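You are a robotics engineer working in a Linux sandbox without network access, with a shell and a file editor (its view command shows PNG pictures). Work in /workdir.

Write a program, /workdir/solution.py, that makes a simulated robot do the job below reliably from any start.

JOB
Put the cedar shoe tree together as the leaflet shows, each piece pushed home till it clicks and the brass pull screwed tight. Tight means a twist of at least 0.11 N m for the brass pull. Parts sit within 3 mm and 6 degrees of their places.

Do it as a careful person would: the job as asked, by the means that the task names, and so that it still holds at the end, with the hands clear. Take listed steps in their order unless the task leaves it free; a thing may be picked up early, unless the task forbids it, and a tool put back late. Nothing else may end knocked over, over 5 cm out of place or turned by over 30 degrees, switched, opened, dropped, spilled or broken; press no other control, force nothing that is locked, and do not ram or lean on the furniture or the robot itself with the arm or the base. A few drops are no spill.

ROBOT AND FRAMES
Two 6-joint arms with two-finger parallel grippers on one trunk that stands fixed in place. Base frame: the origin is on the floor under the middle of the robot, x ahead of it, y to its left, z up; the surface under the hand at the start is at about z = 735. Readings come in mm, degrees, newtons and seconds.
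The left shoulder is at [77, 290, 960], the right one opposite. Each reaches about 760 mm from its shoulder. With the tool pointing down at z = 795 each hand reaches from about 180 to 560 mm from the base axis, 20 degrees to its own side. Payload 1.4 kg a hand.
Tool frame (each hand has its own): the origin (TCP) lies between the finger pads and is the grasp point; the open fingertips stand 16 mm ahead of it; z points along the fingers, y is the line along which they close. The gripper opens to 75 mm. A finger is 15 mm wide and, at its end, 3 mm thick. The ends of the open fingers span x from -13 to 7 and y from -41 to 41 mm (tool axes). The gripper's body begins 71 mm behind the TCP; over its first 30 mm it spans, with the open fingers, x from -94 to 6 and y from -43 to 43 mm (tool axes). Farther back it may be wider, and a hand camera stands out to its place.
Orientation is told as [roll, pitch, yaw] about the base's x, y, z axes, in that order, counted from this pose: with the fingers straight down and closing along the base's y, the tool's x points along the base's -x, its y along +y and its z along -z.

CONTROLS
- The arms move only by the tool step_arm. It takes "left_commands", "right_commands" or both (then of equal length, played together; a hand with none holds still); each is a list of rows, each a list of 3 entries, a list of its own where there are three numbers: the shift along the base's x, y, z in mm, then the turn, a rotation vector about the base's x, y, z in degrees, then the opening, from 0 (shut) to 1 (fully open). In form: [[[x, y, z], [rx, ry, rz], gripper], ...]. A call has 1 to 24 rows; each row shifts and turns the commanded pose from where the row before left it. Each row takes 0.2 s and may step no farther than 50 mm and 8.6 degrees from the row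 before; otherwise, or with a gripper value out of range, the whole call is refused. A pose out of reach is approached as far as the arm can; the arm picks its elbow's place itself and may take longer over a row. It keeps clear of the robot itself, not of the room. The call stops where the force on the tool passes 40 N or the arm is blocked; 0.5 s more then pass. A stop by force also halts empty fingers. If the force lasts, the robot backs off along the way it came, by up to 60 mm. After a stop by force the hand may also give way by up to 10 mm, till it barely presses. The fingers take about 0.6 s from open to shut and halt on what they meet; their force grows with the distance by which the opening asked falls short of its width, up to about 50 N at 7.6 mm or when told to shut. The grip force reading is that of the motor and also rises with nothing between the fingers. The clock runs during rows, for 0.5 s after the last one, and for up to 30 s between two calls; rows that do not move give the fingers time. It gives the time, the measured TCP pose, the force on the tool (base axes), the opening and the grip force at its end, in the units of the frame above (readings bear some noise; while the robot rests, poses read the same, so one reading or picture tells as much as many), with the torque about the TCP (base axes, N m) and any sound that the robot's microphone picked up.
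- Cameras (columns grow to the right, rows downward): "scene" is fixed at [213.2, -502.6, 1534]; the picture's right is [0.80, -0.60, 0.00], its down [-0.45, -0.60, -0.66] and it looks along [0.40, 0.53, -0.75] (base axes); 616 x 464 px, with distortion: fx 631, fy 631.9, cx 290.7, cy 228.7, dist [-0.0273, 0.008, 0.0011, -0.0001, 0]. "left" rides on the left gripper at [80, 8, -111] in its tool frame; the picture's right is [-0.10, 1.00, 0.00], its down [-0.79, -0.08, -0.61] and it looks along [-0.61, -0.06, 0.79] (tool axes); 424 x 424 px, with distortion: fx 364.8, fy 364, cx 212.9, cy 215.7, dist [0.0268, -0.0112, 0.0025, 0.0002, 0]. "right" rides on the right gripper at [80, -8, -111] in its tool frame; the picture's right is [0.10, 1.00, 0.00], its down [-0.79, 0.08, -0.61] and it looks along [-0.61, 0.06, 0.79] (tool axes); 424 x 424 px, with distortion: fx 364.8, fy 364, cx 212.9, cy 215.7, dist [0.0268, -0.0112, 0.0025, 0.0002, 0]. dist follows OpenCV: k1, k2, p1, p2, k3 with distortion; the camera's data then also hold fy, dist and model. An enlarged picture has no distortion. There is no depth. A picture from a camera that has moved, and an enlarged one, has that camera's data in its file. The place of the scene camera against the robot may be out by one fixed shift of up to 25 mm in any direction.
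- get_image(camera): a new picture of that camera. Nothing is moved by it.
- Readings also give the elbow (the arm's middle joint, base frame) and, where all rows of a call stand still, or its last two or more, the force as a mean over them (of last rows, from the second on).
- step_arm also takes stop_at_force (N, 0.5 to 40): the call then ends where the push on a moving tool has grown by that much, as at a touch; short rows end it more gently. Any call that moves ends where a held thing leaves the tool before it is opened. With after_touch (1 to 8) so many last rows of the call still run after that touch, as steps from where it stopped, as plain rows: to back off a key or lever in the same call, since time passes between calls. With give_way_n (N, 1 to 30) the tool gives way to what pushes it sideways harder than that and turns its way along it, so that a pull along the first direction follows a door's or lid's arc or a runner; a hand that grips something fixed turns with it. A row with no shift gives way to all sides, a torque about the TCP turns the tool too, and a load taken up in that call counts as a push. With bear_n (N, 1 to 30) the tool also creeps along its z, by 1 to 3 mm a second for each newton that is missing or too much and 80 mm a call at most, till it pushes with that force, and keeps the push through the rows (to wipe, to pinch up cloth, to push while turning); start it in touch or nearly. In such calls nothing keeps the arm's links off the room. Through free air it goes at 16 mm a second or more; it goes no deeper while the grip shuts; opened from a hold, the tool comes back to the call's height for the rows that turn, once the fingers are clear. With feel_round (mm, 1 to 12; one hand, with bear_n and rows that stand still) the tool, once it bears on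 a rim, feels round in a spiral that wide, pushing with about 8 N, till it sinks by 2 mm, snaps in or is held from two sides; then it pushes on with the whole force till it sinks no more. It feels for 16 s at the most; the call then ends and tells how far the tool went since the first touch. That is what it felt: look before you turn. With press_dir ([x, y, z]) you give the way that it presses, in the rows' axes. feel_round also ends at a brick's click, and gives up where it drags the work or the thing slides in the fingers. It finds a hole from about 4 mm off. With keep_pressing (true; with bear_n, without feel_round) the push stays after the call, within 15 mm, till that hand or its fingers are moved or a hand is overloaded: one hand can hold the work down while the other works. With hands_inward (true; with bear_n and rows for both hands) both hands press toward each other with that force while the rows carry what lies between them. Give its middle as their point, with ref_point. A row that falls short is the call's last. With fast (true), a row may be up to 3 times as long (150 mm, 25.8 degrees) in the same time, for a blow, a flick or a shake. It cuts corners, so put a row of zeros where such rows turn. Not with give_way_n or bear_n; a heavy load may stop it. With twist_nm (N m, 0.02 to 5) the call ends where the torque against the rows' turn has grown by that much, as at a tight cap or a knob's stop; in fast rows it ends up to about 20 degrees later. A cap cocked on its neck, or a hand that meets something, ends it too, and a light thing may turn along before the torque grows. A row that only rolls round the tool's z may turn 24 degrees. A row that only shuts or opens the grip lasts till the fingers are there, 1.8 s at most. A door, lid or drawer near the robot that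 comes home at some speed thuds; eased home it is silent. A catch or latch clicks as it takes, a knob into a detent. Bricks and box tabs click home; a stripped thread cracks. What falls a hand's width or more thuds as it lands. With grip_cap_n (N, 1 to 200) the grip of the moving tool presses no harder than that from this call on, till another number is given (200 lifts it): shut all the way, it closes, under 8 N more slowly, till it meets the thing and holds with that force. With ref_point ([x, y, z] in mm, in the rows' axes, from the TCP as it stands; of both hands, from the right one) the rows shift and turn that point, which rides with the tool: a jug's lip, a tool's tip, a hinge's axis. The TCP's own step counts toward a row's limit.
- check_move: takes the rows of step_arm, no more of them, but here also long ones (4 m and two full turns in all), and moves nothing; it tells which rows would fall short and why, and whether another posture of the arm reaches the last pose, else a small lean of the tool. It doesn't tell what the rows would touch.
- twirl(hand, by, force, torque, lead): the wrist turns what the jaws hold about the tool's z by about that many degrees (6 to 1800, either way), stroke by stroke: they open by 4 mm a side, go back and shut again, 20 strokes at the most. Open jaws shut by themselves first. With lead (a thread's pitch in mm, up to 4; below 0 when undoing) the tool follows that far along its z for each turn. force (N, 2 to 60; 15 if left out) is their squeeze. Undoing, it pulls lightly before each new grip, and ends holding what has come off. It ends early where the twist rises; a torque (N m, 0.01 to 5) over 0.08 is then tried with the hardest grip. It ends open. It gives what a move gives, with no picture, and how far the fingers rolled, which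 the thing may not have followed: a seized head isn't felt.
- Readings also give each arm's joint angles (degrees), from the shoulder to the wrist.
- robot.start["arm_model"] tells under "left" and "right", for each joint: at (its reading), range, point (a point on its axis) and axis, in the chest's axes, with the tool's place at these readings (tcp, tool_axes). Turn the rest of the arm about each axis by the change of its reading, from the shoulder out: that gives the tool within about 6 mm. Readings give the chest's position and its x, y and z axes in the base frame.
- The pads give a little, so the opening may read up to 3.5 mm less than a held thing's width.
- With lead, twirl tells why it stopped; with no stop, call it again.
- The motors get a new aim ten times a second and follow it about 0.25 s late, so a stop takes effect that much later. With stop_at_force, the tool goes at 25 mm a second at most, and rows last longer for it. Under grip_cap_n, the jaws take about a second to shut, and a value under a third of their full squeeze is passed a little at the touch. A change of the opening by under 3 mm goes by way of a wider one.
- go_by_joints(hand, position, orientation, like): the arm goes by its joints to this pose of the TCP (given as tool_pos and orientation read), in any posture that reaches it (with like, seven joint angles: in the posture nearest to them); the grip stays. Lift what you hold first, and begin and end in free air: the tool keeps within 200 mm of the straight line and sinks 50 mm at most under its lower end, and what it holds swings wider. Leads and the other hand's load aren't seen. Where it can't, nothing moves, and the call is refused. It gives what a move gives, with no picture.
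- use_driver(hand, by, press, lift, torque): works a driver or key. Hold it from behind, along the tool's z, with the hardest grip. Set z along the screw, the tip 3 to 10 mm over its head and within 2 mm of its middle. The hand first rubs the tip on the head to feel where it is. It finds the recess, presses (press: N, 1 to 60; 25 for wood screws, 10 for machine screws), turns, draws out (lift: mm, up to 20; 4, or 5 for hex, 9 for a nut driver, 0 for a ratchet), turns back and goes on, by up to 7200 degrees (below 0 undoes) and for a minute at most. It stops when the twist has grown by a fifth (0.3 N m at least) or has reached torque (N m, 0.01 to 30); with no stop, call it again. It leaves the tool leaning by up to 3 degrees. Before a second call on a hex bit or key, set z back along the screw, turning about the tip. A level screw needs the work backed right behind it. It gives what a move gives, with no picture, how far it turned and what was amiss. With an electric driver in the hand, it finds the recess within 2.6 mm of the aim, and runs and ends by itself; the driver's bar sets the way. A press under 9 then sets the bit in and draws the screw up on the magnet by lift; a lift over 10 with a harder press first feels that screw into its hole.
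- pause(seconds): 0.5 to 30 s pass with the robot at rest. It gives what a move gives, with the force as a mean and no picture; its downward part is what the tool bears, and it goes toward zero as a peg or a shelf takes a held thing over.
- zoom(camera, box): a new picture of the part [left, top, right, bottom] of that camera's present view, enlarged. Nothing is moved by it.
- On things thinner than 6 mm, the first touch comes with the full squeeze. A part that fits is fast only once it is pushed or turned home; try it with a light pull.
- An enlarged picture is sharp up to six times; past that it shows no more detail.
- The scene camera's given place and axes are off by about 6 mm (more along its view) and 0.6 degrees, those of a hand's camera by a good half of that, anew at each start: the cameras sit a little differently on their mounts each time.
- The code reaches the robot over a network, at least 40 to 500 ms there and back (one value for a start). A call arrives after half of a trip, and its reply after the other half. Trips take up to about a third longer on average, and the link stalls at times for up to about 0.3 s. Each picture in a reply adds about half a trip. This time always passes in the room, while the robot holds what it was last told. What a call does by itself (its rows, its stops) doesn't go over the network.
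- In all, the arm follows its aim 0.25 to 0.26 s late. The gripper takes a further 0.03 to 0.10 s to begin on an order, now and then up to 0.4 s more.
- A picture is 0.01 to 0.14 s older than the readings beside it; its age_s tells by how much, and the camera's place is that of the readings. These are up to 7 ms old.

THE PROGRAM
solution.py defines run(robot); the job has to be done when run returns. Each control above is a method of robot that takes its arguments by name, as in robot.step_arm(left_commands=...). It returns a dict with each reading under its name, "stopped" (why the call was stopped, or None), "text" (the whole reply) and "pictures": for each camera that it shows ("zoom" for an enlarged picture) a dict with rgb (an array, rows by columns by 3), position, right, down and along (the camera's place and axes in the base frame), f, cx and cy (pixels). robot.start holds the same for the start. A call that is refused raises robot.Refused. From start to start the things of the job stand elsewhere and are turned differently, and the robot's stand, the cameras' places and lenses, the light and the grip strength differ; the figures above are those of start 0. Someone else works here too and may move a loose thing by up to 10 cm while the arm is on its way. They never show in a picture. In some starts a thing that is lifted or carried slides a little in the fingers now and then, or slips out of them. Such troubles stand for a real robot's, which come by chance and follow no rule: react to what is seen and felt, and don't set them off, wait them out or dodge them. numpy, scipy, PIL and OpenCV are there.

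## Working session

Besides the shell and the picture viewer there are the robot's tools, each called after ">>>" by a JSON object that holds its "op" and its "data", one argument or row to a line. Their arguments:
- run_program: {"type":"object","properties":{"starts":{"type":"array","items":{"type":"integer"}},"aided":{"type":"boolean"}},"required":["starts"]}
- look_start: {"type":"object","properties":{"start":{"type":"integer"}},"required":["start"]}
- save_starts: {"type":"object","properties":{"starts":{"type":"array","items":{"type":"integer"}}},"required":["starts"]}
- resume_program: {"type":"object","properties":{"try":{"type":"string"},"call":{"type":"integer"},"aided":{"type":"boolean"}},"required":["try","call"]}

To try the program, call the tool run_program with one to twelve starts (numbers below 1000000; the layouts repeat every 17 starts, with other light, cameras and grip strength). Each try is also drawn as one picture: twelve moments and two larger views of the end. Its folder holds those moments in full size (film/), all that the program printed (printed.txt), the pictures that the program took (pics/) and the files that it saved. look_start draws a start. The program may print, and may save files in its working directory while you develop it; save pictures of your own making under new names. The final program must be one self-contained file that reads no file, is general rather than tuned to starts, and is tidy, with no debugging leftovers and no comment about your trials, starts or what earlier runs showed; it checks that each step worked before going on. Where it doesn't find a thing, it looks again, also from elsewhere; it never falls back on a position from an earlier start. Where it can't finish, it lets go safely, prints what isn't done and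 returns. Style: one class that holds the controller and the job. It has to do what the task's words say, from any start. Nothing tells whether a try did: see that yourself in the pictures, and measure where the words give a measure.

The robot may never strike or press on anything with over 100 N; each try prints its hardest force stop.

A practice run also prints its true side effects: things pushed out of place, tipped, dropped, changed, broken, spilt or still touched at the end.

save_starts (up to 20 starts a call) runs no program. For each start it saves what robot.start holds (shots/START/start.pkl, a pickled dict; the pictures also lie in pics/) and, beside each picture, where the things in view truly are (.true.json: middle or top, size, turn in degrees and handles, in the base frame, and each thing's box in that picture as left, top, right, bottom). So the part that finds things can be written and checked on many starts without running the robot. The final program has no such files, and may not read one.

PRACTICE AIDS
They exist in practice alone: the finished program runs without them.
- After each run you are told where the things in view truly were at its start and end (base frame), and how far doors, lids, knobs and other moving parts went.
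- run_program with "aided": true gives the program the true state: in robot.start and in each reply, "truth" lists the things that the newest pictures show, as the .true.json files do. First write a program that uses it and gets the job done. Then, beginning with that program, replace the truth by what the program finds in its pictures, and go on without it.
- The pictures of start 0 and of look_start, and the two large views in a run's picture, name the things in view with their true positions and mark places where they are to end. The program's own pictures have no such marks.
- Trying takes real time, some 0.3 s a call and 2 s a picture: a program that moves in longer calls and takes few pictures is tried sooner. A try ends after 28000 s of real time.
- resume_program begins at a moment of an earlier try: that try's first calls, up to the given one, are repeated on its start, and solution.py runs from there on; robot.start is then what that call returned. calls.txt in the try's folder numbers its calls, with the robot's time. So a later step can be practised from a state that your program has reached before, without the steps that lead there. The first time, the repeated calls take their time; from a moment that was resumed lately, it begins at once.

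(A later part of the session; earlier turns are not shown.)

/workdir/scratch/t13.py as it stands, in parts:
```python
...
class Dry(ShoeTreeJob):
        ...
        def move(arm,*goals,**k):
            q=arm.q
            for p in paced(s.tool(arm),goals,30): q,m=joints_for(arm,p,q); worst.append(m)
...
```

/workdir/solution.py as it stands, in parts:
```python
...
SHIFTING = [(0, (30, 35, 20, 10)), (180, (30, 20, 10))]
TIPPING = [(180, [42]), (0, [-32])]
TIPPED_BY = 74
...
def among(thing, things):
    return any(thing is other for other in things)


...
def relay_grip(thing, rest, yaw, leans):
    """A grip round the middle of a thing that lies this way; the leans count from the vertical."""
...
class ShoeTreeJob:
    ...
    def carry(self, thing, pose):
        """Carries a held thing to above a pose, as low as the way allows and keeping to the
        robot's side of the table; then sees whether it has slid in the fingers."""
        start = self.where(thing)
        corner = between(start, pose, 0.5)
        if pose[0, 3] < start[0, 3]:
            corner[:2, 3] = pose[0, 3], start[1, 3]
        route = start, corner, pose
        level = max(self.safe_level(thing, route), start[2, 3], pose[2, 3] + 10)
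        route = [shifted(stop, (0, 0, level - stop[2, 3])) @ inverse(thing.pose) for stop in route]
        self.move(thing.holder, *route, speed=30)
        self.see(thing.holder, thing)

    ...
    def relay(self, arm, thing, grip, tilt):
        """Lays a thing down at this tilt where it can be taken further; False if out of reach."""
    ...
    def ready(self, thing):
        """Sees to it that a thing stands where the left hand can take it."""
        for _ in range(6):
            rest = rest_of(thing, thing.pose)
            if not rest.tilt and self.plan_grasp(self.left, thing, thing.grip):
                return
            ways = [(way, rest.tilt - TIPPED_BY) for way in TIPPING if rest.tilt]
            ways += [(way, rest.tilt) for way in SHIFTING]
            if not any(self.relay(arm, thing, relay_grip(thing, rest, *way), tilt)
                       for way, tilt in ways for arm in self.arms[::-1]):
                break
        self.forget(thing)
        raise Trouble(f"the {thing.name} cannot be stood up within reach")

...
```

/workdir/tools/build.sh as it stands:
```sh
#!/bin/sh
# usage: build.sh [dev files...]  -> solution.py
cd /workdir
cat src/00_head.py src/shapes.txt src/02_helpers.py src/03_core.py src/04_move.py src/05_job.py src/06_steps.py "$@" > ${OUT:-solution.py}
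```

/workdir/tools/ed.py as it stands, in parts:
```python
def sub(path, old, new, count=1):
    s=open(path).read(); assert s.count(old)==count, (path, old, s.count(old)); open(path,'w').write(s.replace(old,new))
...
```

```bash
cd /workdir && cat src/04_move.py; cat src/shapes.txt | head -80
```

```text
    def look(self, arm, *wanted):
        """Takes a picture and follows all parts in it. True if the wanted ones are seen."""
        view = self.picture(arm)
        if not arm.calibrated and arm.gap > FULL_GAP - 2:
            arm.calibrated = bool(self.track(view, None, view.grippers[arm.name][:4]))
        for thing in sorted(self.things, key=lambda thing: thing.holder is not arm):
            needed, known = among(thing, wanted), thing.pose is not None
            seen = known and self.track(view, thing, thing.pieces, needed)
            from_behind = known and inverse(self.seen_from(view, thing))[0, 3] < -60
            if not seen and thing.holes and from_behind:
                seen = self.track(view, thing, thing.holes, needed) or seen
            if not seen and (needed or (seen is False and known and not thing.holder)):
                seen = self.detect(view, thing) or seen
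            if seen and self.cradled(thing):
                self.beds[thing.name] = apply(thing.pose, BED)
            thing.seen = seen
        if self.camera(view)[2, 3] > TABLE + 280:
            self.map_table(view)
        return all(thing.seen for thing in wanted)

    def cradled(self, thing):
        """Whether this is a tube that lies on the tube rest."""
        return among(thing, self.tubes) and thing.pose[2, 3] > TABLE + 10

    def map_table(self, view):
        """Notes which spots of the table this picture shows, and which of them are bare."""
        points = apply(inverse(self.camera(view)), CELLS)
        pixels = project(view, points)
        shown = ((pixels > 2) & (pixels < view.size - 3)).all(1)
        known = [solid(part, pose, 8.0) for part, pose in self.solids(view)]
        shown[shown] = ~covered(points[shown], None, known)
        self.surveyed |= shown
        self.bare |= shown & shows(view.bare, pixels)

    def see(self, arm, *wanted, dimly=()):
        """Makes sure, with a second picture if need be, that these things are in sight; of those
        that may show only dimly, that they have not gone."""
        for _ in range(2):
            self.look(arm, *wanted, *dimly)
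            missing = [thing for thing in wanted if not thing.seen]
            missing += [thing for thing in dimly if thing.seen is False]
            if not missing:
                return
        raise Trouble(f"the {missing[0].name} is not where it should be")

    # ---- Moving

    def drive(self, arm, path, **options):
        """Sends an arm through commanded poses. Gives the reason if it was stopped."""
        rows = []
        for pose in path:
            start, step = arm.command, stride(arm.command, pose)
            count = 1 + int(max(np.linalg.norm(step[:3]) / 49, np.linalg.norm(step[3:]) / 8.4))
            for share in np.arange(1, count + 1) / count:
                step = stride(arm.command, between(start, pose, share))
                shift, turn = step[:3].round(1), step[3:].round(2)
                rows.append([shift.tolist(), turn.tolist(), arm.opening])
                spot = arm.command[:3, 3] + shift
                arm.command = frame(turn=turn) @ arm.command
                arm.command[:3, 3] = spot
        for first in range(0, len(rows), 24):
            commands = {arm.name + "_commands": rows[first:first + 24]}
            try:
                reply = self.sense(self.robot.step_arm(**commands, **options))
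            except self.robot.Refused as refusal:
                arm.command, arm.astray = arm.read, True
                raise Trouble(f"a move was refused ({refusal})") from refusal
            for hand in self.arms if reply["stopped"] else []:
                hand.command, hand.astray = hand.read, True
            self.check_grips()
            if "out of reach" in reply["text"]:
                arm.command, arm.astray = arm.read, True
            if reply["stopped"] or "out of reach" in reply["text"]:
                return reply["stopped"]
        return None

    def check_grips(self):
        """Fingers that have closed further show that a thing has slid in them, or out of them."""
        for thing in self.things:
            if thing.holder and thing.holder.gap < 3:
                self.forget(thing)
                raise Trouble(f"the {thing.name} has slipped out of the fingers")
            if thing.holder and thing.holder.gap < thing.width - 3:
                thing.width = thing.holder.gap
                raise Trouble(f"the {thing.name} has slid in the fingers")

    def settle(self, arm):
        """Waits till an arm has stopped swinging."""
        for _ in range(5):
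            before = arm.read
            self.drive(arm, [arm.command])
            if np.linalg.norm(stride(before, arm.read)) < 1.0:
                break

    def commands(self, arm, poses, loads=None):
        """Commands that take the tool through true poses, allowing for friction and for loads."""
        q, path = arm.q + arm.offsets, []
        for index, pose in enumerate(poses):
            before, (q, miss) = q, joints_for(arm, pose, q)
            if miss > 40:
                raise Trouble(f"the {arm.name} arm cannot go that way")
            arm.way = np.clip((q - before) / 0.04, -1, 1)
            arm.aim = q - arm.offsets + arm.sag + FRICTION * arm.way
            if loads is not None:
                force, point = loads[index]
                wrench = np.r_[np.degrees(force), np.cross(point - pose[:3, 3], force)] / 1000
                arm.aim = arm.aim + np.degrees(forward(arm, q)[1].T @ wrench / STIFFNESS)
            count = 1 + int(np.abs(q - before)[:3].max() / 9)
            path += [forward(arm, arm.aim - (q - before) * left / count)[0]
                     for left in reversed(range(count))]
        return path

    def glide(self, arm, *goals, speed):
        """Moves through true poses, wherever that ends; speed is in mm a row."""
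        stretched = joints_for(arm, goals[-1], arm.q)[0][2] < STRETCHED
        path = self.commands(arm, paced(self.tool(arm), goals, speed / (1 + stretched)))
        if stretched:
            # Spread over the time of one swing, the last step does not set the arm swinging.
            before = ([arm.command] + path)[-2]
            path[-1:] = [between(before, path[-1], share) for share in np.linspace(0.2, 1, 5)]
        stopped = self.drive(arm, path + path[-1:] * 2)
        if stopped and "left the tool" not in stopped:
            raise Trouble(f"the {arm.name} arm was stopped ({stopped})")

    def move(self, arm, *goals, speed=40.0, corrections=0, may_touch=False):
        """Moves through free air, learning by how much the arm sags. After a stop or a wide miss
        (astray), the pose that the robot aims at is taken anew from where the arm has ended up."""
        for count in range(corrections + 3):
            self.glide(arm, *goals, speed=speed)
            if apart(self.tool(arm), goals[-1]) > 5:
                self.settle(arm)
            misses = [apart(self.tool(arm), goal) for goal in goals]
            wide, lag = misses[-1] > 6, arm.aim - arm.q - FRICTION * arm.way
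            if wide and may_touch and not arm.astray:
                break
            if arm.astray or wide or np.abs(lag).max() > 3:
                arm.sag, arm.astray = arm.sag / 2, False
                arm.command = forward(arm, arm.q + arm.sag + FRICTION * arm.way)[0]
            else:
                arm.sag = arm.sag + 0.5 * np.abs(arm.way) * (lag - arm.sag)
            there = misses[-1] < 1 and np.linalg.norm(stride(self.tool(arm), goals[-1])[3:]) < 0.5
            if there or (count >= corrections and not wide) or (goals[1:] and min(misses) > 30):
                break
            goals = goals[1 + np.argmin(misses):] or goals[-1:]
        if misses[-1] > (10 if may_touch else 16):
            raise Trouble(f"the {arm.name} hand fell {misses[-1]:.0f} mm short of its goal")

    def travel(self, arm, goal, height=100.0):
        """Moves to a pose with the tool this high over the table, turning as the wrist allows."""
        start, level = self.tool(arm), TABLE + height
        step = stride(start, goal)
        if np.linalg.norm(step[:2]) < 25 and np.abs(step[3:]).max() < 30:
            return self.move(arm, goal)
        first, last = [shifted(end, (0, 0, max(0.0, level - end[2, 3]))) for end in (start, goal)]
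        return self.move(arm, *self.arc(arm, first, last), goal)

    def arc(self, arm, first, last):
        """Poses within reach along the line from one to another, turned as the joints turn them."""
        q_first = joints_for(arm, first, arm.q, LEEWAY - 3.0)[0]
        q_last = self.posture(arm, last, LEEWAY - 3.0)[0]
        route = []
        for share in np.linspace(0, 1, 2 + int(np.abs(q_last - q_first).max() / 30)):
            q = q_first + share * (q_last - q_first)
            pose = forward(arm, q)[0]
            pose[:3, 3] = between(first, last, share)[:3, 3]
            route.append(attainable(arm, pose, q))
        return route

    def set_gap(self, arm, gap, rows=1, **options):
        arm.opening = float(np.clip(gap / FULL_GAP, 0, 1))
        self.drive(arm, [arm.command] * rows, **options)

    def posture(self, arm, pose, margin=0.0):
        """The joint angles for a pose, with the elbow up, and by how much they miss it."""
        toward = pose[:2, 3] - arm.points[0, :2]
        bearing = np.degrees(np.arctan2(toward[1], toward[0]))
        roll = (heading(pose @ DOWN) - bearing + 180) % 360 - 180
        signs = np.sign([arm.axes[0, 2], -arm.axes[5] @ arm.zero_pose[:3, 2]])
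        seed = np.array([signs[0] * bearing, 40, 110, 30, 90, signs[1] * np.clip(roll, -100, 100)])
        return joints_for(arm, pose, seed, margin)

    def reachable(self, arm, pose, points=(), spare=0.0):
        """Whether the arm reaches a pose with the hand clear of the room and of these points."""
        for part in self.hand:
            x, _, z = apply(pose, part.points).T
            planes = solid(part, pose, 3.0)[1]
            if (z < np.where(x < SHELF[0], SHELF[1], TABLE + 3)).any():
                return False
            if pose[0, 2] < -0.3 and (x - LEAFLET[1] * (z - TABLE)).max() > LEAFLET[0]:
                return False
            if len(points) and (points @ planes[:, :3].T + planes[:, 3]).max(1).min() < 0:
                return False
        return self.posture(arm, pose, LEEWAY + spare + np.outer(arm.offsets, (1, -1)))[1] < 0.5
TOE_CORNERS = """
0,23.7,0 0,-15,0 0,26.1,31.1 0,25.7,36.4 0,-15,51.9 0,10.5,52 15.8,3.2,52.2 30.9,35,0 26.4,1.1,49.2
42.6,37.8,0 35.2,36.3,13.4 44.2,36.6,18.6 35.5,35.8,19.6 46.6,38.3,12.5 55.7,38.1,0 57.7,37.4,12.5
56.5,35,18 59.9,-15,33.5 69.8,35.1,0 70.9,34.3,12.3 70.6,30.9,17.8 82.5,30.5,0 84.1,29.2,12.3
84.5,24.3,19.1 93.9,24.7,0 102.4,19.3,0 96.3,22.9,12.7 102.7,-15,18.5 97,17.5,19.5 95.4,-15,22
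96.6,3.7,25.9 109.5,13.6,0 113.5,3.9,0 114.7,-5.6,0 107.1,-15,0 114.7,-7.8,5.2 106.7,-15,10.5
111,-11.3,11.7 113,10.2,12.9 105.7,16.4,14.3 106.2,-15,14.7 111.7,-10,16.1 114.3,5.1,18.3
107.4,11,19.2 112.6,-6,19.3 112.9,-0.8,20.6 106.7,2.1,22.9 117.9,-2.2,5.1 117.7,4.3,7.5
115.8,-5.4,16 117.5,-0.5,16.6"""
WING_CORNERS = """
0,-35.2,0 0,-16,0 0,-35.7,18.8 0,-34.3,30.1 0,-32.4,34.4 0,-16,48.6 12.5,-37.6,0 11.5,-16,45.7
23.5,-39.5,0 20.9,-39.4,13.4 18.1,-38.2,21 19.9,-35.3,29 23.3,-16,42.4 33,-40.7,0 30.4,-40.9,12.2
28,-39.8,18.9 29.2,-36.1,25.8 41.4,-40.7,0 39.5,-41.2,11.5 38.6,-39.9,17.3 38.8,-36,22.9 48.5,-40,0
49.1,-40,10.6 49.1,-38.4,15.8 48.9,-34.9,20.5 49.5,-16,34.6 56.4,-38.3,0 59.3,-37.4,9.8
59.1,-36,14.5 67.5,-35,0 69.6,-34.1,9.2 68.8,-33.4,13.5 68.9,-30.1,18.2 78.8,-30.7,0 79,-30.6,8.4
77.9,-30.2,12.7 78,-26.6,18 88.3,-26.1,0 93.7,-23,6.8 87.1,-26.9,7.5 86.5,-26.5,12.5
94.3,-22.3,12.7 93.3,-20.7,16.9 86.1,-23.4,17.7 90.7,-16,21.8 95.9,-21.8,0 100.6,-18.7,0
104.4,-16,0 104.2,-16,9.4 100.2,-18.6,11.9 103.6,-16,14 99.1,-18.4,15.6 101.4,-16,16.7
96.7,-16,19.5"""
HEEL_CORNERS = """
-57.3,6.8,0 -58.3,0,0 -57.1,-7.1,0 -57.8,8.7,8 -58.9,1.6,8 -58.6,-6.1,8 -55.9,-10.8,8 -55.1,12.3,28
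-57.7,6.2,28 -58.6,0.4,28 -58,-4.8,28 -56,-10.1,28 -55.8,6.3,39 -57.3,0,39 -55.5,-7.1,39
-49.9,17.3,0 -54.4,12.6,0 -53.6,-13.3,0 -48.3,-18.3,0 -46.9,20.1,8 -52.5,15.8,8 -52.8,-15.2,8
-46.3,-20.2,8 -45,21.3,17 -49.5,18.7,17 -53.6,14.9,17 -53.9,-14.3,17 -49,-18.7,17 -50.1,17.4,28
-51.3,-16.1,28 -49.5,15.9,39 -53.9,11.7,39 -52.1,-13.1,39 -49.2,-16.1,39 -45.5,16.4,50
-50.4,12.2,50 -53.3,7.1,50 -54.7,-0.1,50 -53.1,-7.5,50 -49.4,-12.8,50 -45,-16.3,50 -42.6,21.9,0
-42.1,-21.6,0 -35.5,-23.6,0 -38.2,23.9,8 -36.4,-24.1,8 -39.3,23.6,17 -44.7,-21.3,17 -39.5,-23.4,17
-36.4,24,28 -43.9,21.5,28 -43.8,-21.2,28 -35.1,-23.9,28 -36.1,22.8,39 -43.7,19.7,39 -45,-18.7,39
-37.6,-21.9,39 -40.1,19.2,50 -40.3,-18.6,50 -34.2,24.3,0 -25.9,-25.1,0 -27.2,26,8 -25.5,-25.7,8
-31.1,25.7,17 -30.6,-25.4,17 -27.2,25.4,28 -25,-25.3,28 -26.6,24,39 -26.1,-23.9,39 -33,21,50
-34.2,-20.3,50 -25.3,-21.6,50 -25,25.4,0 -18.8,26.5,17 -17,-26.7,17 -15.5,25.5,28 -23.8,22.1,50
-13.6,25.3,0 -13.6,-25.8,0 -14.3,26.2,8 -13.6,-26.5,8 -13.5,-25.9,28 -11.8,22.3,50 -13.5,-22.3,50
0,23.8,0 0,-26,0 0,24.4,8 0,-26.6,8 0,24.7,17 0,-26.9,17 0,24,28 0,-26.2,28 0,-24.7,39 0,21.4,50
0,-22.6,50"""
```

```bash
cd /workdir && cat tools/ed.py && python - <<'EOF'
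import sys
sys.path.insert(0,'tools')
from ed import *
sub(J, '''        self.move(thing.holder, *route, speed=30)
''', '''        self.move(thing.holder, *route, speed=18 if among(thing, self.tubes) else 30)
''')
sub(J, '''            ways = [(way, rest.tilt - TIPPED_BY) for way in TIPPING if rest.tilt]
            ways += [(way, rest.tilt) for way in SHIFTING]
            if not any(self.relay(arm, thing, relay_grip(thing, rest, *way), tilt)
                       for way, tilt in ways for arm in self.arms[::-1]):
                break
''', '''            ways = [(relay_grip(thing, rest, *way), rest.tilt - TIPPED_BY)
                    for way in TIPPING if rest.tilt]
            ways += [(relay_grip(thing, rest, *way), rest.tilt) for way in SHIFTING]
            ways += [] if rest.tilt else [(thing.grip, 0)]
            if not any(self.relay(arm, thing, *way) for way in ways for arm in self.arms[::-1]):
                break
''')
EOF
tools/build.sh && awk 'length>100' solution.py | wc -l && python -m pyflakes solution.py 2>/dev/null; python -c "import ast;ast.parse(open('/workdir/solution.py').read())"; wc solution.py; cat scratch/t13.py | head -50
```

```text
def sub(path, old, new, count=1):
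    s=open(path).read(); assert s.count(old)==count, (path, old, s.count(old)); open(path,'w').write(s.replace(old,new))
def span(path, first, last, new):
    s=open(path).read(); a=s.index(first); b=s.index(last,a) if last else len(s); open(path,'w').write(s[:a]+new+s[b:])
H,P,C,M,J,S=['/workdir/src/'+n for n in ('00_head.py','02_helpers.py','03_core.py','04_move.py','05_job.py','06_steps.py')]
0
 1732 10601 89411 solution.py
__import__('sys').path.insert(0,'tools'); __import__('sys').path.insert(0,'scratch')
import io,contextlib
with contextlib.redirect_stdout(io.StringIO()): from t2 import *
f=lambda p:None if p is None else (int(p[0,3]),int(p[1,3]),round(heading(p)))
class Dry(ShoeTreeJob):
    def pick(s,arm,thing,grip=None):
        G=s.plan_grasp(arm,thing,grip or thing.grip); s.notes.append(f'{arm.name[0]}:{thing.name.split()[0]}'+('NONE!' if G is None else str(np.round(twist(G.square,inverse(G.turn)@G.pose)[3:]).astype(int).tolist()).replace(' ','').replace('[0,0,0]','')))
        s.G=G,arm
    def put_down(s,thing,pose):
        G,arm=s.G; start=thing.pose@G.turn; thing.holder,thing.pose=arm,inverse(G.square); arm.q=s.posture(arm,start@G.square)[0]; worst=[0]
        def move(arm,*goals,**k):
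            q=arm.q
            for p in paced(s.tool(arm),goals,30): q,m=joints_for(arm,p,q); worst.append(m)
        s.move=move; s.see=lambda *a:None; s.carry(thing,pose)
        if max(worst)>3: s.notes.append(f'MISS{max(worst):.0f}')
        s.lay(thing,pose); s.notes.append(str(f(pose)).replace(' ',''))
def layout(s):
    P=truth(s); j=Dry(Fake(pickle.load(open(f'shots/{s}/start.pkl','rb')))); j.notes=[]
    j.toe.pose,j.wing.pose,j.heel.pose,j.pull.pose=P['toe'],P['wing'],P['heel'],on_table(*P['pull'][:2,3],0)
    for t,y in zip(j.tubes,(20,-20)):
        R=P['rest']; R=R if heading(R)<0 else R@frame(turn=(0,0,180)); t.pose=R@frame((0,y,18)); j.beds[t.name]=apply(t.pose,BED)
    T={}
    for c in('scene','left','right'):
        for t in json.load(open(f'shots/{s}/pics/000_{c}.true.json'))['things']: T[t['name']]=t
    for n,t in T.items():
        if n in('pin block','tie bar','knurled nut','tube rest'):
            c,z=t['centre'],t['size']; j.surveyed|=room(on_table(c[0],c[1],t['yaw']),[(-z[0]/2,z[0]/2,-z[1]/2,z[1]/2)],CELLS)<0
    return j
def dry(j):
    j.stage(j.wing,WING_WORK); j.pick(j.right,j.wing); j.attach(j.wing,WING_SEAT); j.toe.grip=PAIR_GRIP
    for t,q in list(zip(j.tubes,TUBE_SEATS))+[(j.heel,HEEL_SEAT)]:
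        j.stage(t,REAR_WORK); j.ready(t); j.pick(j.left,t); j.attach(t,q)
        if j.plan_grasp(j.right,j.toe,STEADY_GRIP) is None: j.notes.append('STEADY NONE!')
if __name__=='__main__':
  for s in range(17):
    j=layout(s); t0=time.time()
    try:
        dry(j); j.stage(j.pull,REAR_WORK); j.ready(j.pull); j.pick(j.left,j.pull)
        yaws=[yaw for yaw in range(-120,51,10) if j.reachable(j.left,j.over_stud(9,yaw)@hand_pose((0,0,0),0),spare=-3)]; j.notes.append(f'{min(yaws)}..{max(yaws)}')
    except Trouble as e: j.notes.append(str(e))
    print(s,*j.notes,round(time.time()-t0,1))
```

```bash
cd /workdir && (timeout 500 python scratch/t13.py > scratch/o4.txt 2>&1; diff <(sed 's/ [0-9.]*$//' scratch/o3.txt) <(sed 's/ [0-9.]*$//' scratch/o4.txt) | head -20); tools/build.sh; cp solution.py scratch/sol_059.py
```

```text
(no output)
```

>>> {"op": "run_program", "data": {
  "starts": [126,127,128,129,130,131,132,133,134,135,136,137]
}}

```text
start 126: the program ran to its end; ended at 735 s after 366 calls; force stops 0; side effects: none; picture: runs/059_start126/film.png
truly, at the start (base frame, mm): cedar toe block middle [599.0, -149.0, 761.0], turned -168.0 degrees; cedar side wing middle [504.0, -201.0, 759.0], turned -12.0 degrees; brass tube middle [398.0, -2.0, 753.0], turned 174.0 degrees; brass tube middle [437.0, -6.0, 753.0], turned 174.0 degrees; cedar heel block middle [488.0, 148.0, 760.0], turned -15.0 degrees; brass pull middle [532.0, -291.0, 749.0], turned -12.0 degrees; tube rest middle [418.0, -4.0, 744.0], turned -96.0 degrees; pivot pin middle [480.0, 228.0, 759.0], turned 180.0 degrees; last pin middle [480.0, 280.0, 773.0], turned 180.0 degrees; pin block middle [480.0, 280.0, 749.0], turned -90.0 degrees; knurled nut middle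 [555.0, 275.0, 744.0], turned 180.0 degrees; height ring middle [555.0, 335.0, 741.0], turned 180.0 degrees; tie bar middle [617.0, 275.0, 740.0], turned -88.0 degrees
truly, at the end (base frame, mm): cedar toe block middle [330.0, -139.0, 761.0], turned -169.0 degrees; cedar side wing middle [289.0, -131.0, 759.0], turned -175.0 degrees; brass tube middle [324.0, -44.0, 771.0], turned -2.0 degrees; brass tube middle [324.0, -44.0, 749.0], turned -2.0 degrees; cedar heel block middle [323.0, 21.0, 760.0], turned -7.0 degrees; brass pull middle [323.0, 13.0, 800.0], turned 67.0 degrees; last pin middle [480.0, 280.0, 773.0], turned 180.0 degrees; pin block middle [480.0, 280.0, 749.0], turned -90.0 degrees; pivot pin middle [480.0, 228.0, 759.0], turned 180.0 degrees; tie bar middle [617.0, 275.0, 740.0], turned -88.0 degrees; tube rest middle [419.0, -4.0, 744.0], turned -96.0 degrees
The shoe tree is put together.

start 127: the program ran to its end; ended at 763 s after 382 calls; force stops 0; side effects: none; picture: runs/059_start127/film.png
truly, at the start (base frame, mm): cedar toe block middle [599.0, -249.0, 761.0], turned -168.0 degrees; cedar side wing middle [512.0, -284.0, 759.0], turned -27.0 degrees; brass tube middle [478.0, -103.0, 753.0], turned 163.0 degrees; brass tube middle [517.0, -115.0, 753.0], turned 163.0 degrees; cedar heel block middle [538.0, 35.0, 760.0], turned -14.0 degrees; brass pull middle [515.0, -396.0, 749.0], turned 22.0 degrees; pivot pin middle [480.0, 128.0, 759.0], turned 180.0 degrees; last pin middle [480.0, 180.0, 773.0], turned 180.0 degrees; pin block middle [480.0, 180.0, 749.0], turned -90.0 degrees; pivot pin middle [480.0, 232.0, 759.0], turned 180.0 degrees; tube rest middle [498.0, -109.0, 744.0], turned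 -107.0 degrees; knurled nut middle [555.0, 175.0, 744.0], turned 180.0 degrees; height ring middle [555.0, 235.0, 741.0], turned 180.0 degrees; tie bar middle [617.0, 175.0, 740.0], turned -88.0 degrees
truly, at the end (base frame, mm): cedar toe block middle [339.0, -135.0, 761.0], turned -10.0 degrees; cedar side wing middle [298.0, -125.0, 759.0], turned -7.0 degrees; brass tube middle [336.0, -40.0, 771.0], turned -4.0 degrees; brass tube middle [336.0, -40.0, 749.0], turned -4.0 degrees; cedar heel block middle [338.0, 25.0, 760.0], turned 178.0 degrees; brass pull middle [337.0, 17.0, 800.0], turned 96.0 degrees; pivot pin middle [480.0, 232.0, 759.0], turned 180.0 degrees; last pin middle [480.0, 180.0, 773.0], turned 180.0 degrees; pin block middle [480.0, 180.0, 749.0], turned -90.0 degrees; pivot pin middle [480.0, 128.0, 759.0], turned 180.0 degrees; height ring middle [555.0, 235.0, 741.0], turned 180.0 degrees; knurled nut middle [555.0, 175.0, 744.0], turned 180.0 degrees; tube rest middle [495.0, -110.0, 744.0], turned -107.0 degrees
The shoe tree is put together.

start 128: the program ran to its end; ended at 748 s after 391 calls; force stops 0; side effects: none; picture: runs/059_start128/film.png
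truly, at the start (base frame, mm): cedar toe block middle [499.0, -99.0, 761.0], turned -168.0 degrees; cedar side wing middle [434.0, -178.0, 759.0], turned -53.0 degrees; brass tube middle [399.0, 62.0, 753.0], turned 171.0 degrees; brass tube middle [438.0, 56.0, 753.0], turned 171.0 degrees; cedar heel block middle [443.0, 183.0, 760.0], turned 26.0 degrees; brass pull middle [333.0, -120.0, 749.0], turned 51.0 degrees; pivot pin middle [380.0, 278.0, 759.0], turned 180.0 degrees; last pin middle [380.0, 330.0, 773.0], turned 180.0 degrees; tube rest middle [419.0, 59.0, 744.0], turned -99.0 degrees; pin block middle [380.0, 330.0, 749.0], turned -90.0 degrees; pivot pin middle [380.0, 382.0, 759.0], turned 180.0 degrees; knurled nut middle [455.0, 325.0, 744.0], turned 180.0 degrees; height ring middle [455.0, 385.0, 741.0], turned 180.0 degrees; tie bar middle [517.0, 325.0, 740.0], turned -88.0 degrees; shoe tree leaflet middle [725.0, -84.0, 868.0], turned -72.0 degrees
truly, at the end (base frame, mm): cedar toe block middle [327.0, -10.0, 761.0], turned -4.0 degrees; cedar side wing middle [286.0, -4.0, 759.0], turned -13.0 degrees; brass tube middle [315.0, 84.0, 771.0], turned -179.0 degrees; brass tube middle [315.0, 84.0, 749.0], turned 2.0 degrees; cedar heel block middle [311.0, 149.0, 760.0], turned -177.0 degrees; brass pull middle [311.0, 142.0, 800.0], turned 128.0 degrees; pivot pin middle [380.0, 382.0, 759.0], turned 180.0 degrees; last pin middle [380.0, 330.0, 773.0], turned 180.0 degrees; pin block middle [380.0, 330.0, 749.0], turned -90.0 degrees; pivot pin middle [380.0, 278.0, 759.0], turned 180.0 degrees; height ring middle [455.0, 385.0, 741.0], turned 180.0 degrees; knurled nut middle [455.0, 325.0, 744.0], turned 180.0 degrees; tie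 bar middle [517.0, 325.0, 740.0], turned -88.0 degrees; clamp arm middle [448.0, 696.0, 748.0], turned -93.0 degrees; tube rest middle [416.0, 59.0, 744.0], turned -99.0 degrees
The shoe tree is put together.

start 129: the program ran to its end; ended at 784 s after 368 calls; force stops 0; side effects: none; picture: runs/059_start129/film.png
truly, at the start (base frame, mm): cedar toe block middle [549.0, -149.0, 761.0], turned -168.0 degrees; cedar side wing middle [430.0, -150.0, 759.0], turned -50.0 degrees; brass tube middle [321.0, -60.0, 753.0], turned -173.0 degrees; brass tube middle [361.0, -55.0, 753.0], turned -173.0 degrees; cedar heel block middle [493.0, 116.0, 760.0], turned -10.0 degrees; brass pull middle [561.0, -300.0, 749.0], turned -40.0 degrees; pivot pin middle [430.0, 228.0, 759.0], turned 180.0 degrees; tube rest middle [341.0, -57.0, 744.0], turned -83.0 degrees; last pin middle [430.0, 280.0, 773.0], turned 180.0 degrees; pin block middle [430.0, 280.0, 749.0], turned -90.0 degrees; height ring middle [505.0, 335.0, 741.0], turned 180.0 degrees; tie bar middle [567.0, 275.0, 740.0], turned -88.0 degrees
truly, at the end (base frame, mm): cedar toe block middle [355.0, 99.0, 761.0], turned -165.0 degrees; cedar side wing middle [314.0, 105.0, 759.0], turned -167.0 degrees; brass tube middle [343.0, 194.0, 771.0], turned 1.0 degrees; brass tube middle [343.0, 194.0, 749.0], turned -179.0 degrees; cedar heel block middle [338.0, 259.0, 760.0], turned -3.0 degrees; brass pull middle [339.0, 251.0, 800.0], turned 101.0 degrees; pivot pin middle [430.0, 332.0, 759.0], turned 180.0 degrees; last pin middle [430.0, 280.0, 773.0], turned 180.0 degrees; pin block middle [430.0, 280.0, 749.0], turned -90.0 degrees; pivot pin middle [430.0, 228.0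, 759.0], turned 180.0 degrees; height ring middle [505.0, 335.0, 741.0], turned 180.0 degrees; knurled nut middle [505.0, 275.0, 744.0], turned 180.0 degrees; tie bar middle [567.0, 275.0, 740.0], turned -88.0 degrees; clamp arm middle [498.0, 646.0, 748.0], turned -93.0 degrees; tube rest middle [341.0, -58.0, 744.0], turned -84.0 degrees
Trouble with the side wing: the toe block has slid in the fingers.
The shoe tree is put together.

start 130: the program ran to its end; ended at 731 s after 378 calls; force stops 0; side effects: none; picture: runs/059_start130/film.png
truly, at the start (base frame, mm): cedar toe block middle [599.0, -199.0, 761.0], turned -168.0 degrees; cedar side wing middle [493.0, -188.0, 759.0], turned -57.0 degrees; brass tube middle [473.0, -13.0, 753.0], turned 177.0 degrees; brass tube middle [513.0, -15.0, 753.0], turned 177.0 degrees; cedar heel block middle [494.0, 106.0, 760.0], turned 33.0 degrees; brass pull middle [595.0, -86.0, 749.0], turned 34.0 degrees; pivot pin middle [480.0, 178.0, 759.0], turned 180.0 degrees; last pin middle [480.0, 230.0, 773.0], turned 180.0 degrees; pin block middle [480.0, 230.0, 749.0], turned -90.0 degrees; tube rest middle [493.0, -14.0, 744.0], turned -93.0 degrees; pivot pin middle [480.0, 282.0, 759.0], turned 180.0 degrees; height ring middle [555.0, 285.0, 741.0], turned 180.0 degrees; tie bar middle [617.0, 225.0, 740.0], turned -88.0 degrees
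truly, at the end (base frame, mm): cedar toe block middle [331.0, -126.0, 761.0], turned -166.0 degrees; cedar side wing middle [289.0, -120.0, 759.0], turned -171.0 degrees; brass tube middle [319.0, -32.0, 749.0], turned -180.0 degrees; brass tube middle [319.0, -32.0, 771.0], turned 179.0 degrees; cedar heel block middle [315.0, 33.0, 760.0], turned -4.0 degrees; brass pull middle [316.0, 26.0, 800.0], turned 110.0 degrees; pivot pin middle [480.0, 282.0, 759.0], turned 180.0 degrees; last pin middle [480.0, 230.0, 773.0], turned 180.0 degrees; pin block middle [480.0, 230.0, 749.0], turned -90.0 degrees; pivot pin middle [480.0, 178.0, 759.0], turned 180.0 degrees; height ring middle [555.0, 285.0, 741.0], turned 180.0 degrees; knurled nut middle [555.0, 225.0, 744.0], turned 180.0 degrees; tie bar middle [617.0, 225.0, 740.0], turned -88.0 degrees
The shoe tree is put together.

start 131: the program ran to its end; ended at 687 s after 360 calls; force stops 0; side effects: none; picture: runs/059_start131/film.png
truly, at the start (base frame, mm): cedar toe block middle [549.0, -149.0, 761.0], turned -168.0 degrees; cedar side wing middle [492.0, -238.0, 759.0], turned -47.0 degrees; brass tube middle [498.0, 22.0, 753.0], turned -149.0 degrees; brass tube middle [532.0, 42.0, 753.0], turned -149.0 degrees; cedar heel block middle [558.0, 143.0, 760.0], turned 27.0 degrees; brass pull middle [393.0, -201.0, 749.0], turned -79.0 degrees; pivot pin middle [430.0, 228.0, 759.0], turned 180.0 degrees; last pin middle [430.0, 280.0, 773.0], turned 180.0 degrees; pin block middle [430.0, 280.0, 749.0], turned -90.0 degrees; pivot pin middle [430.0, 332.0, 759.0], turned 180.0 degrees; tube rest middle [515.0, 32.0, 744.0], turned -59.0 degrees; knurled nut middle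 [505.0, 275.0, 744.0], turned 180.0 degrees; height ring middle [505.0, 335.0, 741.0], turned 180.0 degrees; tie bar middle [567.0, 275.0, 740.0], turned -88.0 degrees
truly, at the end (base frame, mm): cedar toe block middle [343.0, -96.0, 761.0], turned 43.0 degrees; cedar side wing middle [302.0, -87.0, 759.0], turned -65.0 degrees; brass tube middle [338.0, -1.0, 771.0], turned 176.0 degrees; brass tube middle [338.0, -1.0, 749.0], turned 176.0 degrees; cedar heel block middle [339.0, 64.0, 760.0], turned 1.0 degrees; brass pull middle [339.0, 56.0, 800.0], turned -2.0 degrees; pivot pin middle [430.0, 332.0, 759.0], turned 180.0 degrees; last pin middle [430.0, 280.0, 773.0], turned 180.0 degrees; pin block middle [430.0, 280.0, 749.0], turned -90.0 degrees; pivot pin middle [430.0, 228.0, 759.0], turned 180.0 degrees; height ring middle [505.0, 335.0, 741.0], turned 180.0 degrees; knurled nut middle [505.0, 275.0, 744.0], turned 180.0 degrees; tie bar middle [567.0, 275.0, 740.0], turned -88.0 degrees; clamp arm middle [498.0, 646.0, 748.0], turned -93.0 degrees
The shoe tree is put together.

start 132: the program ran to its end; ended at 778 s after 359 calls; force stops 0; side effects: none; picture: runs/059_start132/film.png
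truly, at the start (base frame, mm): cedar toe block middle [549.0, -199.0, 761.0], turned -168.0 degrees; cedar side wing middle [462.0, -225.0, 759.0], turned -17.0 degrees; brass tube middle [504.0, -35.0, 753.0], turned -166.0 degrees; brass tube middle [543.0, -26.0, 753.0], turned -166.0 degrees; cedar heel block middle [480.0, 98.0, 760.0], turned 8.0 degrees; brass pull middle [445.0, -105.0, 749.0], turned 64.0 degrees; pivot pin middle [430.0, 178.0, 759.0], turned 180.0 degrees; last pin middle [430.0, 230.0, 773.0], turned 180.0 degrees; pin block middle [430.0, 230.0, 749.0], turned -90.0 degrees; tube rest middle [524.0, -31.0, 744.0], turned -76.0 degrees; knurled nut middle [505.0, 225.0, 744.0], turned 180.0 degrees; height ring middle [505.0, 285.0, 741.0], turned 180.0 degrees; tie bar middle [567.0, 225.0, 740.0], turned -88.0 degrees
truly, at the end (base frame, mm): cedar toe block middle [333.0, -135.0, 761.0], turned -171.0 degrees; cedar side wing middle [293.0, -125.0, 759.0], turned -179.0 degrees; brass tube middle [329.0, -40.0, 771.0], turned -4.0 degrees; brass tube middle [329.0, -40.0, 749.0], turned -4.0 degrees; cedar heel block middle [330.0, 25.0, 760.0], turned -8.0 degrees; brass pull middle [330.0, 18.0, 800.0], turned 140.0 degrees; pin block middle [430.0, 230.0, 749.0], turned -90.0 degrees; pivot pin middle [430.0, 178.0, 759.0], turned 180.0 degrees; height ring middle [505.0, 285.0, 741.0], turned 180.0 degrees; knurled nut middle [505.0, 225.0, 744.0], turned 180.0 degrees; tie bar middle [567.0, 225.0, 740.0], turned -88.0 degrees
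The shoe tree is put together.

start 133: the program ran to its end; ended at 776 s after 372 calls; force stops 0; side effects: none; picture: runs/059_start133/film.png
truly, at the start (base frame, mm): cedar toe block middle [549.0, -99.0, 761.0], turned -168.0 degrees; cedar side wing middle [440.0, -141.0, 759.0], turned -48.0 degrees; brass tube middle [399.0, 17.0, 753.0], turned -158.0 degrees; brass tube middle [436.0, 32.0, 753.0], turned -158.0 degrees; cedar heel block middle [531.0, 190.0, 760.0], turned 25.0 degrees; brass pull middle [514.0, 4.0, 749.0], turned -18.0 degrees; tube rest middle [418.0, 24.0, 744.0], turned -68.0 degrees; pivot pin middle [430.0, 278.0, 759.0], turned 180.0 degrees; last pin middle [430.0, 330.0, 773.0], turned 180.0 degrees; pin block middle [430.0, 330.0, 749.0], turned -90.0 degrees; knurled nut middle [505.0, 325.0, 744.0], turned 180.0 degrees; height ring middle [505.0, 385.0, 741.0], turned 180.0 degrees; tie bar middle [567.0, 325.0, 740.0], turned -88.0 degrees
truly, at the end (base frame, mm): cedar toe block middle [319.0, -129.0, 761.0], turned -170.0 degrees; cedar side wing middle [278.0, -122.0, 759.0], turned -167.0 degrees; brass tube middle [309.0, -35.0, 749.0], turned 180.0 degrees; brass tube middle [309.0, -35.0, 771.0], turned 180.0 degrees; cedar heel block middle [306.0, 30.0, 760.0], turned -5.0 degrees; brass pull middle [306.0, 23.0, 800.0], turned 57.0 degrees; pivot pin middle [430.0, 382.0, 759.0], turned 180.0 degrees; last pin middle [430.0, 330.0, 773.0], turned 180.0 degrees; pin block middle [430.0, 330.0, 749.0], turned -90.0 degrees; pivot pin middle [430.0, 278.0, 759.0], turned 180.0 degrees; height ring middle [505.0, 385.0, 741.0], turned 180.0 degrees; knurled nut middle [505.0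, 325.0, 744.0], turned 180.0 degrees; tie bar middle [567.0, 325.0, 740.0], turned -88.0 degrees; clamp arm middle [498.0, 696.0, 748.0], turned -93.0 degrees; tube rest middle [420.0, 25.0, 744.0], turned -68.0 degrees
The shoe tree is put together.

start 134: the program ran to its end; ended at 684 s after 359 calls; force stops 0; side effects: none; picture: runs/059_start134/film.png
truly, at the start (base frame, mm): cedar toe block middle [549.0, -149.0, 761.0], turned -168.0 degrees; cedar side wing middle [462.0, -71.0, 759.0], turned -41.0 degrees; brass tube middle [336.0, -28.0, 753.0], turned -175.0 degrees; brass tube middle [376.0, -25.0, 753.0], turned -175.0 degrees; cedar heel block middle [575.0, 136.0, 760.0], turned -16.0 degrees; brass pull middle [581.0, -57.0, 749.0], turned -134.0 degrees; pivot pin middle [430.0, 228.0, 759.0], turned 180.0 degrees; tube rest middle [356.0, -26.0, 744.0], turned -85.0 degrees; last pin middle [430.0, 280.0, 773.0], turned 180.0 degrees; pin block middle [430.0, 280.0, 749.0], turned -90.0 degrees; knurled nut middle [505.0, 275.0, 744.0], turned 180.0 degrees; height ring middle [505.0, 335.0, 741.0], turned 180.0 degrees; tie bar middle [567.0, 275.0, 740.0], turned -88.0 degrees
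truly, at the end (base frame, mm): cedar toe block middle [336.0, 130.0, 761.0], turned -141.0 degrees; cedar side wing middle [294.0, 134.0, 759.0], turned 78.0 degrees; brass tube middle [319.0, 223.0, 771.0], turned 4.0 degrees; brass tube middle [319.0, 223.0, 749.0], turned -176.0 degrees; cedar heel block middle [311.0, 288.0, 760.0], turned -2.0 degrees; brass pull middle [312.0, 281.0, 800.0], turned -84.0 degrees; pivot pin middle [430.0, 332.0, 759.0], turned 180.0 degrees; last pin middle [430.0, 280.0, 773.0], turned 180.0 degrees; pin block middle [430.0, 280.0, 749.0], turned -90.0 degrees; pivot pin middle [430.0, 228.0, 759.0], turned 180.0 degrees; height ring middle [505.0, 335.0, 741.0], turned 180.0 degrees; knurled nut middle [505.0, 275.0, 744.0], turned 180.0 degrees; tie bar middle [567.0, 275.0, 740.0], turned -88.0 degrees; clamp arm middle [498.0, 646.0, 748.0], turned -93.0 degrees; tube rest middle [358.0, -26.0, 744.0], turned -85.0 degrees
The shoe tree is put together.

start 135: the program ran to its end; ended at 701 s after 391 calls; force stops 0; side effects: none; picture: runs/059_start135/film.png
truly, at the start (base frame, mm): cedar toe block middle [549.0, -149.0, 761.0], turned -168.0 degrees; cedar side wing middle [448.0, -260.0, 759.0], turned -27.0 degrees; brass tube middle [375.0, -38.0, 753.0], turned -164.0 degrees; brass tube middle [413.0, -26.0, 753.0], turned -164.0 degrees; cedar heel block middle [494.0, 70.0, 760.0], turned 15.0 degrees; brass pull middle [666.0, -281.0, 749.0], turned 138.0 degrees; tube rest middle [394.0, -32.0, 744.0], turned -74.0 degrees; pivot pin middle [430.0, 228.0, 759.0], turned 180.0 degrees; last pin middle [430.0, 280.0, 773.0], turned 180.0 degrees; pin block middle [430.0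, 280.0, 749.0], turned -90.0 degrees; knurled nut middle [505.0, 275.0, 744.0], turned 180.0 degrees; height ring middle [505.0, 335.0, 741.0], turned 180.0 degrees; tie bar middle [567.0, 275.0, 740.0], turned -88.0 degrees
truly, at the end (base frame, mm): cedar toe block middle [354.0, 125.0, 761.0], turned 8.0 degrees; cedar side wing middle [313.0, 133.0, 759.0], turned 62.0 degrees; brass tube middle [347.0, 220.0, 771.0], turned 177.0 degrees; brass tube middle [347.0, 220.0, 749.0], turned 177.0 degrees; cedar heel block middle [346.0, 285.0, 760.0], turned 149.0 degrees; brass pull middle [346.0, 277.0, 800.0], turned -144.0 degrees; pivot pin middle [430.0, 332.0, 759.0], turned 180.0 degrees; last pin middle [430.0, 280.0, 773.0], turned 180.0 degrees; pin block middle [430.0, 280.0, 749.0], turned -90.0 degrees; pivot pin middle [430.0, 228.0, 759.0], turned 180.0 degrees; height ring middle [505.0, 335.0, 741.0], turned 180.0 degrees; knurled nut middle [505.0, 275.0, 744.0], turned 180.0 degrees; tie bar middle [567.0, 275.0, 740.0], turned -88.0 degrees; tube rest middle [393.0, -32.0, 744.0], turned -74.0 degrees
The shoe tree is put together.

start 136: the program ran to its end; ended at 759 s after 403 calls; force stops 0; side effects: none; picture: runs/059_start136/film.png
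truly, at the start (base frame, mm): cedar toe block middle [549.0, -99.0, 761.0], turned -168.0 degrees; cedar side wing middle [471.0, -115.0, 759.0], turned -71.0 degrees; brass tube middle [393.0, 44.0, 753.0], turned 148.0 degrees; brass tube middle [427.0, 23.0, 753.0], turned 148.0 degrees; cedar heel block middle [561.0, 118.0, 760.0], turned -3.0 degrees; brass pull middle [377.0, -89.0, 749.0], turned -12.0 degrees; tube rest middle [410.0, 33.0, 744.0], turned -122.0 degrees; pivot pin middle [430.0, 278.0, 759.0], turned 180.0 degrees; last pin middle [430.0, 330.0, 773.0], turned 180.0 degrees; pin block middle [430.0, 330.0, 749.0], turned -90.0 degrees; knurled nut middle [505.0, 325.0, 744.0], turned 180.0 degrees; height ring middle [505.0, 385.0, 741.0], turned 180.0 degrees; tie bar middle [567.0, 325.0, 740.0], turned -88.0 degrees
truly, at the end (base frame, mm): cedar toe block middle [300.0, -144.0, 761.0], turned -6.0 degrees; cedar side wing middle [258.0, -136.0, 759.0], turned -4.0 degrees; brass tube middle [291.0, -49.0, 771.0], turned 178.0 degrees; brass tube middle [291.0, -49.0, 749.0], turned 175.0 degrees; cedar heel block middle [289.0, 16.0, 760.0], turned -180.0 degrees; brass pull middle [289.0, 8.0, 800.0], turned 67.0 degrees; pivot pin middle [430.0, 382.0, 759.0], turned 180.0 degrees; last pin middle [430.0, 330.0, 773.0], turned 180.0 degrees; pin block middle [430.0, 330.0, 749.0], turned -90.0 degrees; pivot pin middle [430.0, 278.0, 759.0], turned 180.0 degrees; height ring middle [505.0, 385.0, 741.0], turned 180.0 degrees; knurled nut middle [505.0, 325.0, 744.0], turned 180.0 degrees; tie bar middle [567.0, 325.0, 740.0], turned -88.0 degrees; clamp arm middle [498.0, 696.0, 748.0], turned -93.0 degrees; tube rest middle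 [408.0, 34.0, 744.0], turned -122.0 degrees
The shoe tree is put together.

start 137: the program ran to its end; ended at 825 s after 362 calls; force stops 0; side effects: none; picture: runs/059_start137/film.png
truly, at the start (base frame, mm): cedar toe block middle [549.0, -149.0, 761.0], turned -168.0 degrees; cedar side wing middle [458.0, -49.0, 759.0], turned -23.0 degrees; brass tube middle [347.0, -9.0, 753.0], turned 175.0 degrees; brass tube middle [387.0, -12.0, 753.0], turned 175.0 degrees; cedar heel block middle [467.0, 130.0, 760.0], turned -11.0 degrees; brass pull middle [566.0, -312.0, 749.0], turned -77.0 degrees; tube rest middle [367.0, -11.0, 744.0], turned -95.0 degrees; pivot pin middle [430.0, 228.0, 759.0], turned 180.0 degrees; last pin middle [430.0, 280.0, 773.0], turned 180.0 degrees; pin block middle [430.0, 280.0, 749.0], turned -90.0 degrees; pivot pin middle [430.0, 332.0, 759.0], turned 180.0 degrees; knurled nut middle [505.0, 275.0, 744.0], turned 180.0 degrees; height ring middle [505.0, 335.0, 741.0], turned 180.0 degrees; tie bar middle [567.0, 275.0, 740.0], turned -88.0 degrees
truly, at the end (base frame, mm): cedar toe block middle [325.0, 122.0, 761.0], turned -171.0 degrees; cedar side wing middle [283.0, 126.0, 759.0], turned -155.0 degrees; brass tube middle [309.0, 215.0, 771.0], turned -178.0 degrees; brass tube middle [309.0, 215.0, 749.0], turned -178.0 degrees; cedar heel block middle [303.0, 280.0, 760.0], turned -1.0 degrees; brass pull middle [304.0, 273.0, 800.0], turned -25.0 degrees; pivot pin middle [430.0, 332.0, 759.0], turned 180.0 degrees; last pin middle [430.0, 280.0, 773.0], turned 180.0 degrees; pin block middle [430.0, 280.0, 749.0], turned -90.0 degrees; pivot pin middle [430.0, 228.0, 759.0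], turned 180.0 degrees; height ring middle [505.0, 335.0, 741.0], turned 180.0 degrees; knurled nut middle [505.0, 275.0, 744.0], turned 180.0 degrees; tie bar middle [567.0, 275.0, 740.0], turned -88.0 degrees; clamp arm middle [498.0, 646.0, 748.0], turned -93.0 degrees; tube rest middle [369.0, -11.0, 744.0], turned -95.0 degrees
The shoe tree is put together.
```

```bash
cd /workdir && ls runs/059_start126 | head -20 && ls runs/059_start126/film && tail -12 runs/059_start126/calls.txt && python - <<'EOF'
import numpy as np
E={126:[(330,-139),(289,-131),(324,-44),(324,-44),(323,21),(323,13)],
127:[(339,-135),(298,-125),(336,-40),(336,-40),(338,25),(337,17)],
128:[(327,-10),(286,-4),(315,84),(315,84),(311,149),(311,142)],
129:[(355,99),(314,105),(343,194),(343,194),(338,259),(339,251)],
130:[(331,-126),(289,-120),(319,-32),(319,-32),(315,33),(316,26)],
131:[(343,-96),(302,-87),(338,-1),(338,-1),(339,64),(339,56)],
132:[(333,-135),(293,-125),(329,-40),(329,-40),(330,25),(330,18)],
133:[(319,-129),(278,-122),(309,-35),(309,-35),(306,30),(306,23)],
134:[(336,130),(294,134),(319,223),(319,223),(311,288),(312,281)],
135:[(354,125),(313,133),(347,220),(347,220),(346,285),(346,277)],
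136:[(300,-144),(258,-136),(291,-49),(291,-49),(289,16),(289,8)],
137:[(325,122),(283,126),(309,215),(309,215),(303,280),(304,273)]}
for s,p in E.items():
    p=np.array(p,float); u=p[4]-p[0]; u/=np.linalg.norm(u); R=np.array([u,[-u[1],u[0]]])
    print(s, ((p[1:]-p[0])@R.T).round(1).tolist())
EOF
```

```text
calls.txt
film
film.png
pics
printed.txt
solution.py
00_0s.png
01_26s.png
02_66s.png
03_93s.png
04_138s.png
05_173s.png
06_243s.png
07_303s.png
08_422s.png
09_527s.png
10_695s.png
11_735s.png
355 711.6 s step_arm
356 713.0 s step_arm
357 714.4 s step_arm
358 715.7 s step_arm
359 717.9 s step_arm
360 719.9 s step_arm
361 720.2 s get_image
362 722.7 s step_arm
363 723.7 s step_arm
364 725.3 s step_arm
365 730.3 s step_arm
366 734.5 s step_arm
126 [[9.8, 40.6], [95.2, 1.8], [95.2, 1.8], [160.2, 0.0], [152.2, 0.3]]
127 [[10.3, 40.9], [95.0, 2.4], [95.0, 2.4], [160.0, 0.0], [152.0, 1.0]]
128 [[10.1, 40.2], [94.7, 2.5], [94.7, 2.5], [159.8, 0.0], [152.8, 0.7]]
129 [[10.3, 40.1], [95.7, 1.9], [95.7, 1.9], [160.9, -0.0], [152.8, -0.1]]
130 [[10.2, 41.2], [94.7, 2.5], [94.7, 2.5], [159.8, 0.0], [152.7, -0.3]]
131 [[10.0, 40.8], [95.1, 2.6], [95.1, 2.6], [160.0, 0.0], [152.1, 0.2]]
132 [[10.7, 39.8], [95.1, 2.2], [95.1, 2.2], [160.0, 0.0], [153.0, 0.1]]
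133 [[10.3, 40.3], [94.5, 2.3], [94.5, 2.3], [159.5, -0.0], [152.6, 0.6]]
134 [[10.5, 40.9], [94.5, 2.3], [94.5, 2.3], [160.0, -0.0], [152.9, 0.1]]
135 [[10.0, 40.5], [95.2, 2.2], [95.2, 2.2], [160.2, -0.0], [152.2, 0.4]]
136 [[10.9, 41.4], [95.4, 2.5], [95.4, 2.5], [160.4, 0.0], [152.4, 0.5]]
137 [[9.8, 41.0], [94.3, 3.0], [94.3, 3.0], [159.5, -0.0], [152.5, -0.0]]
```

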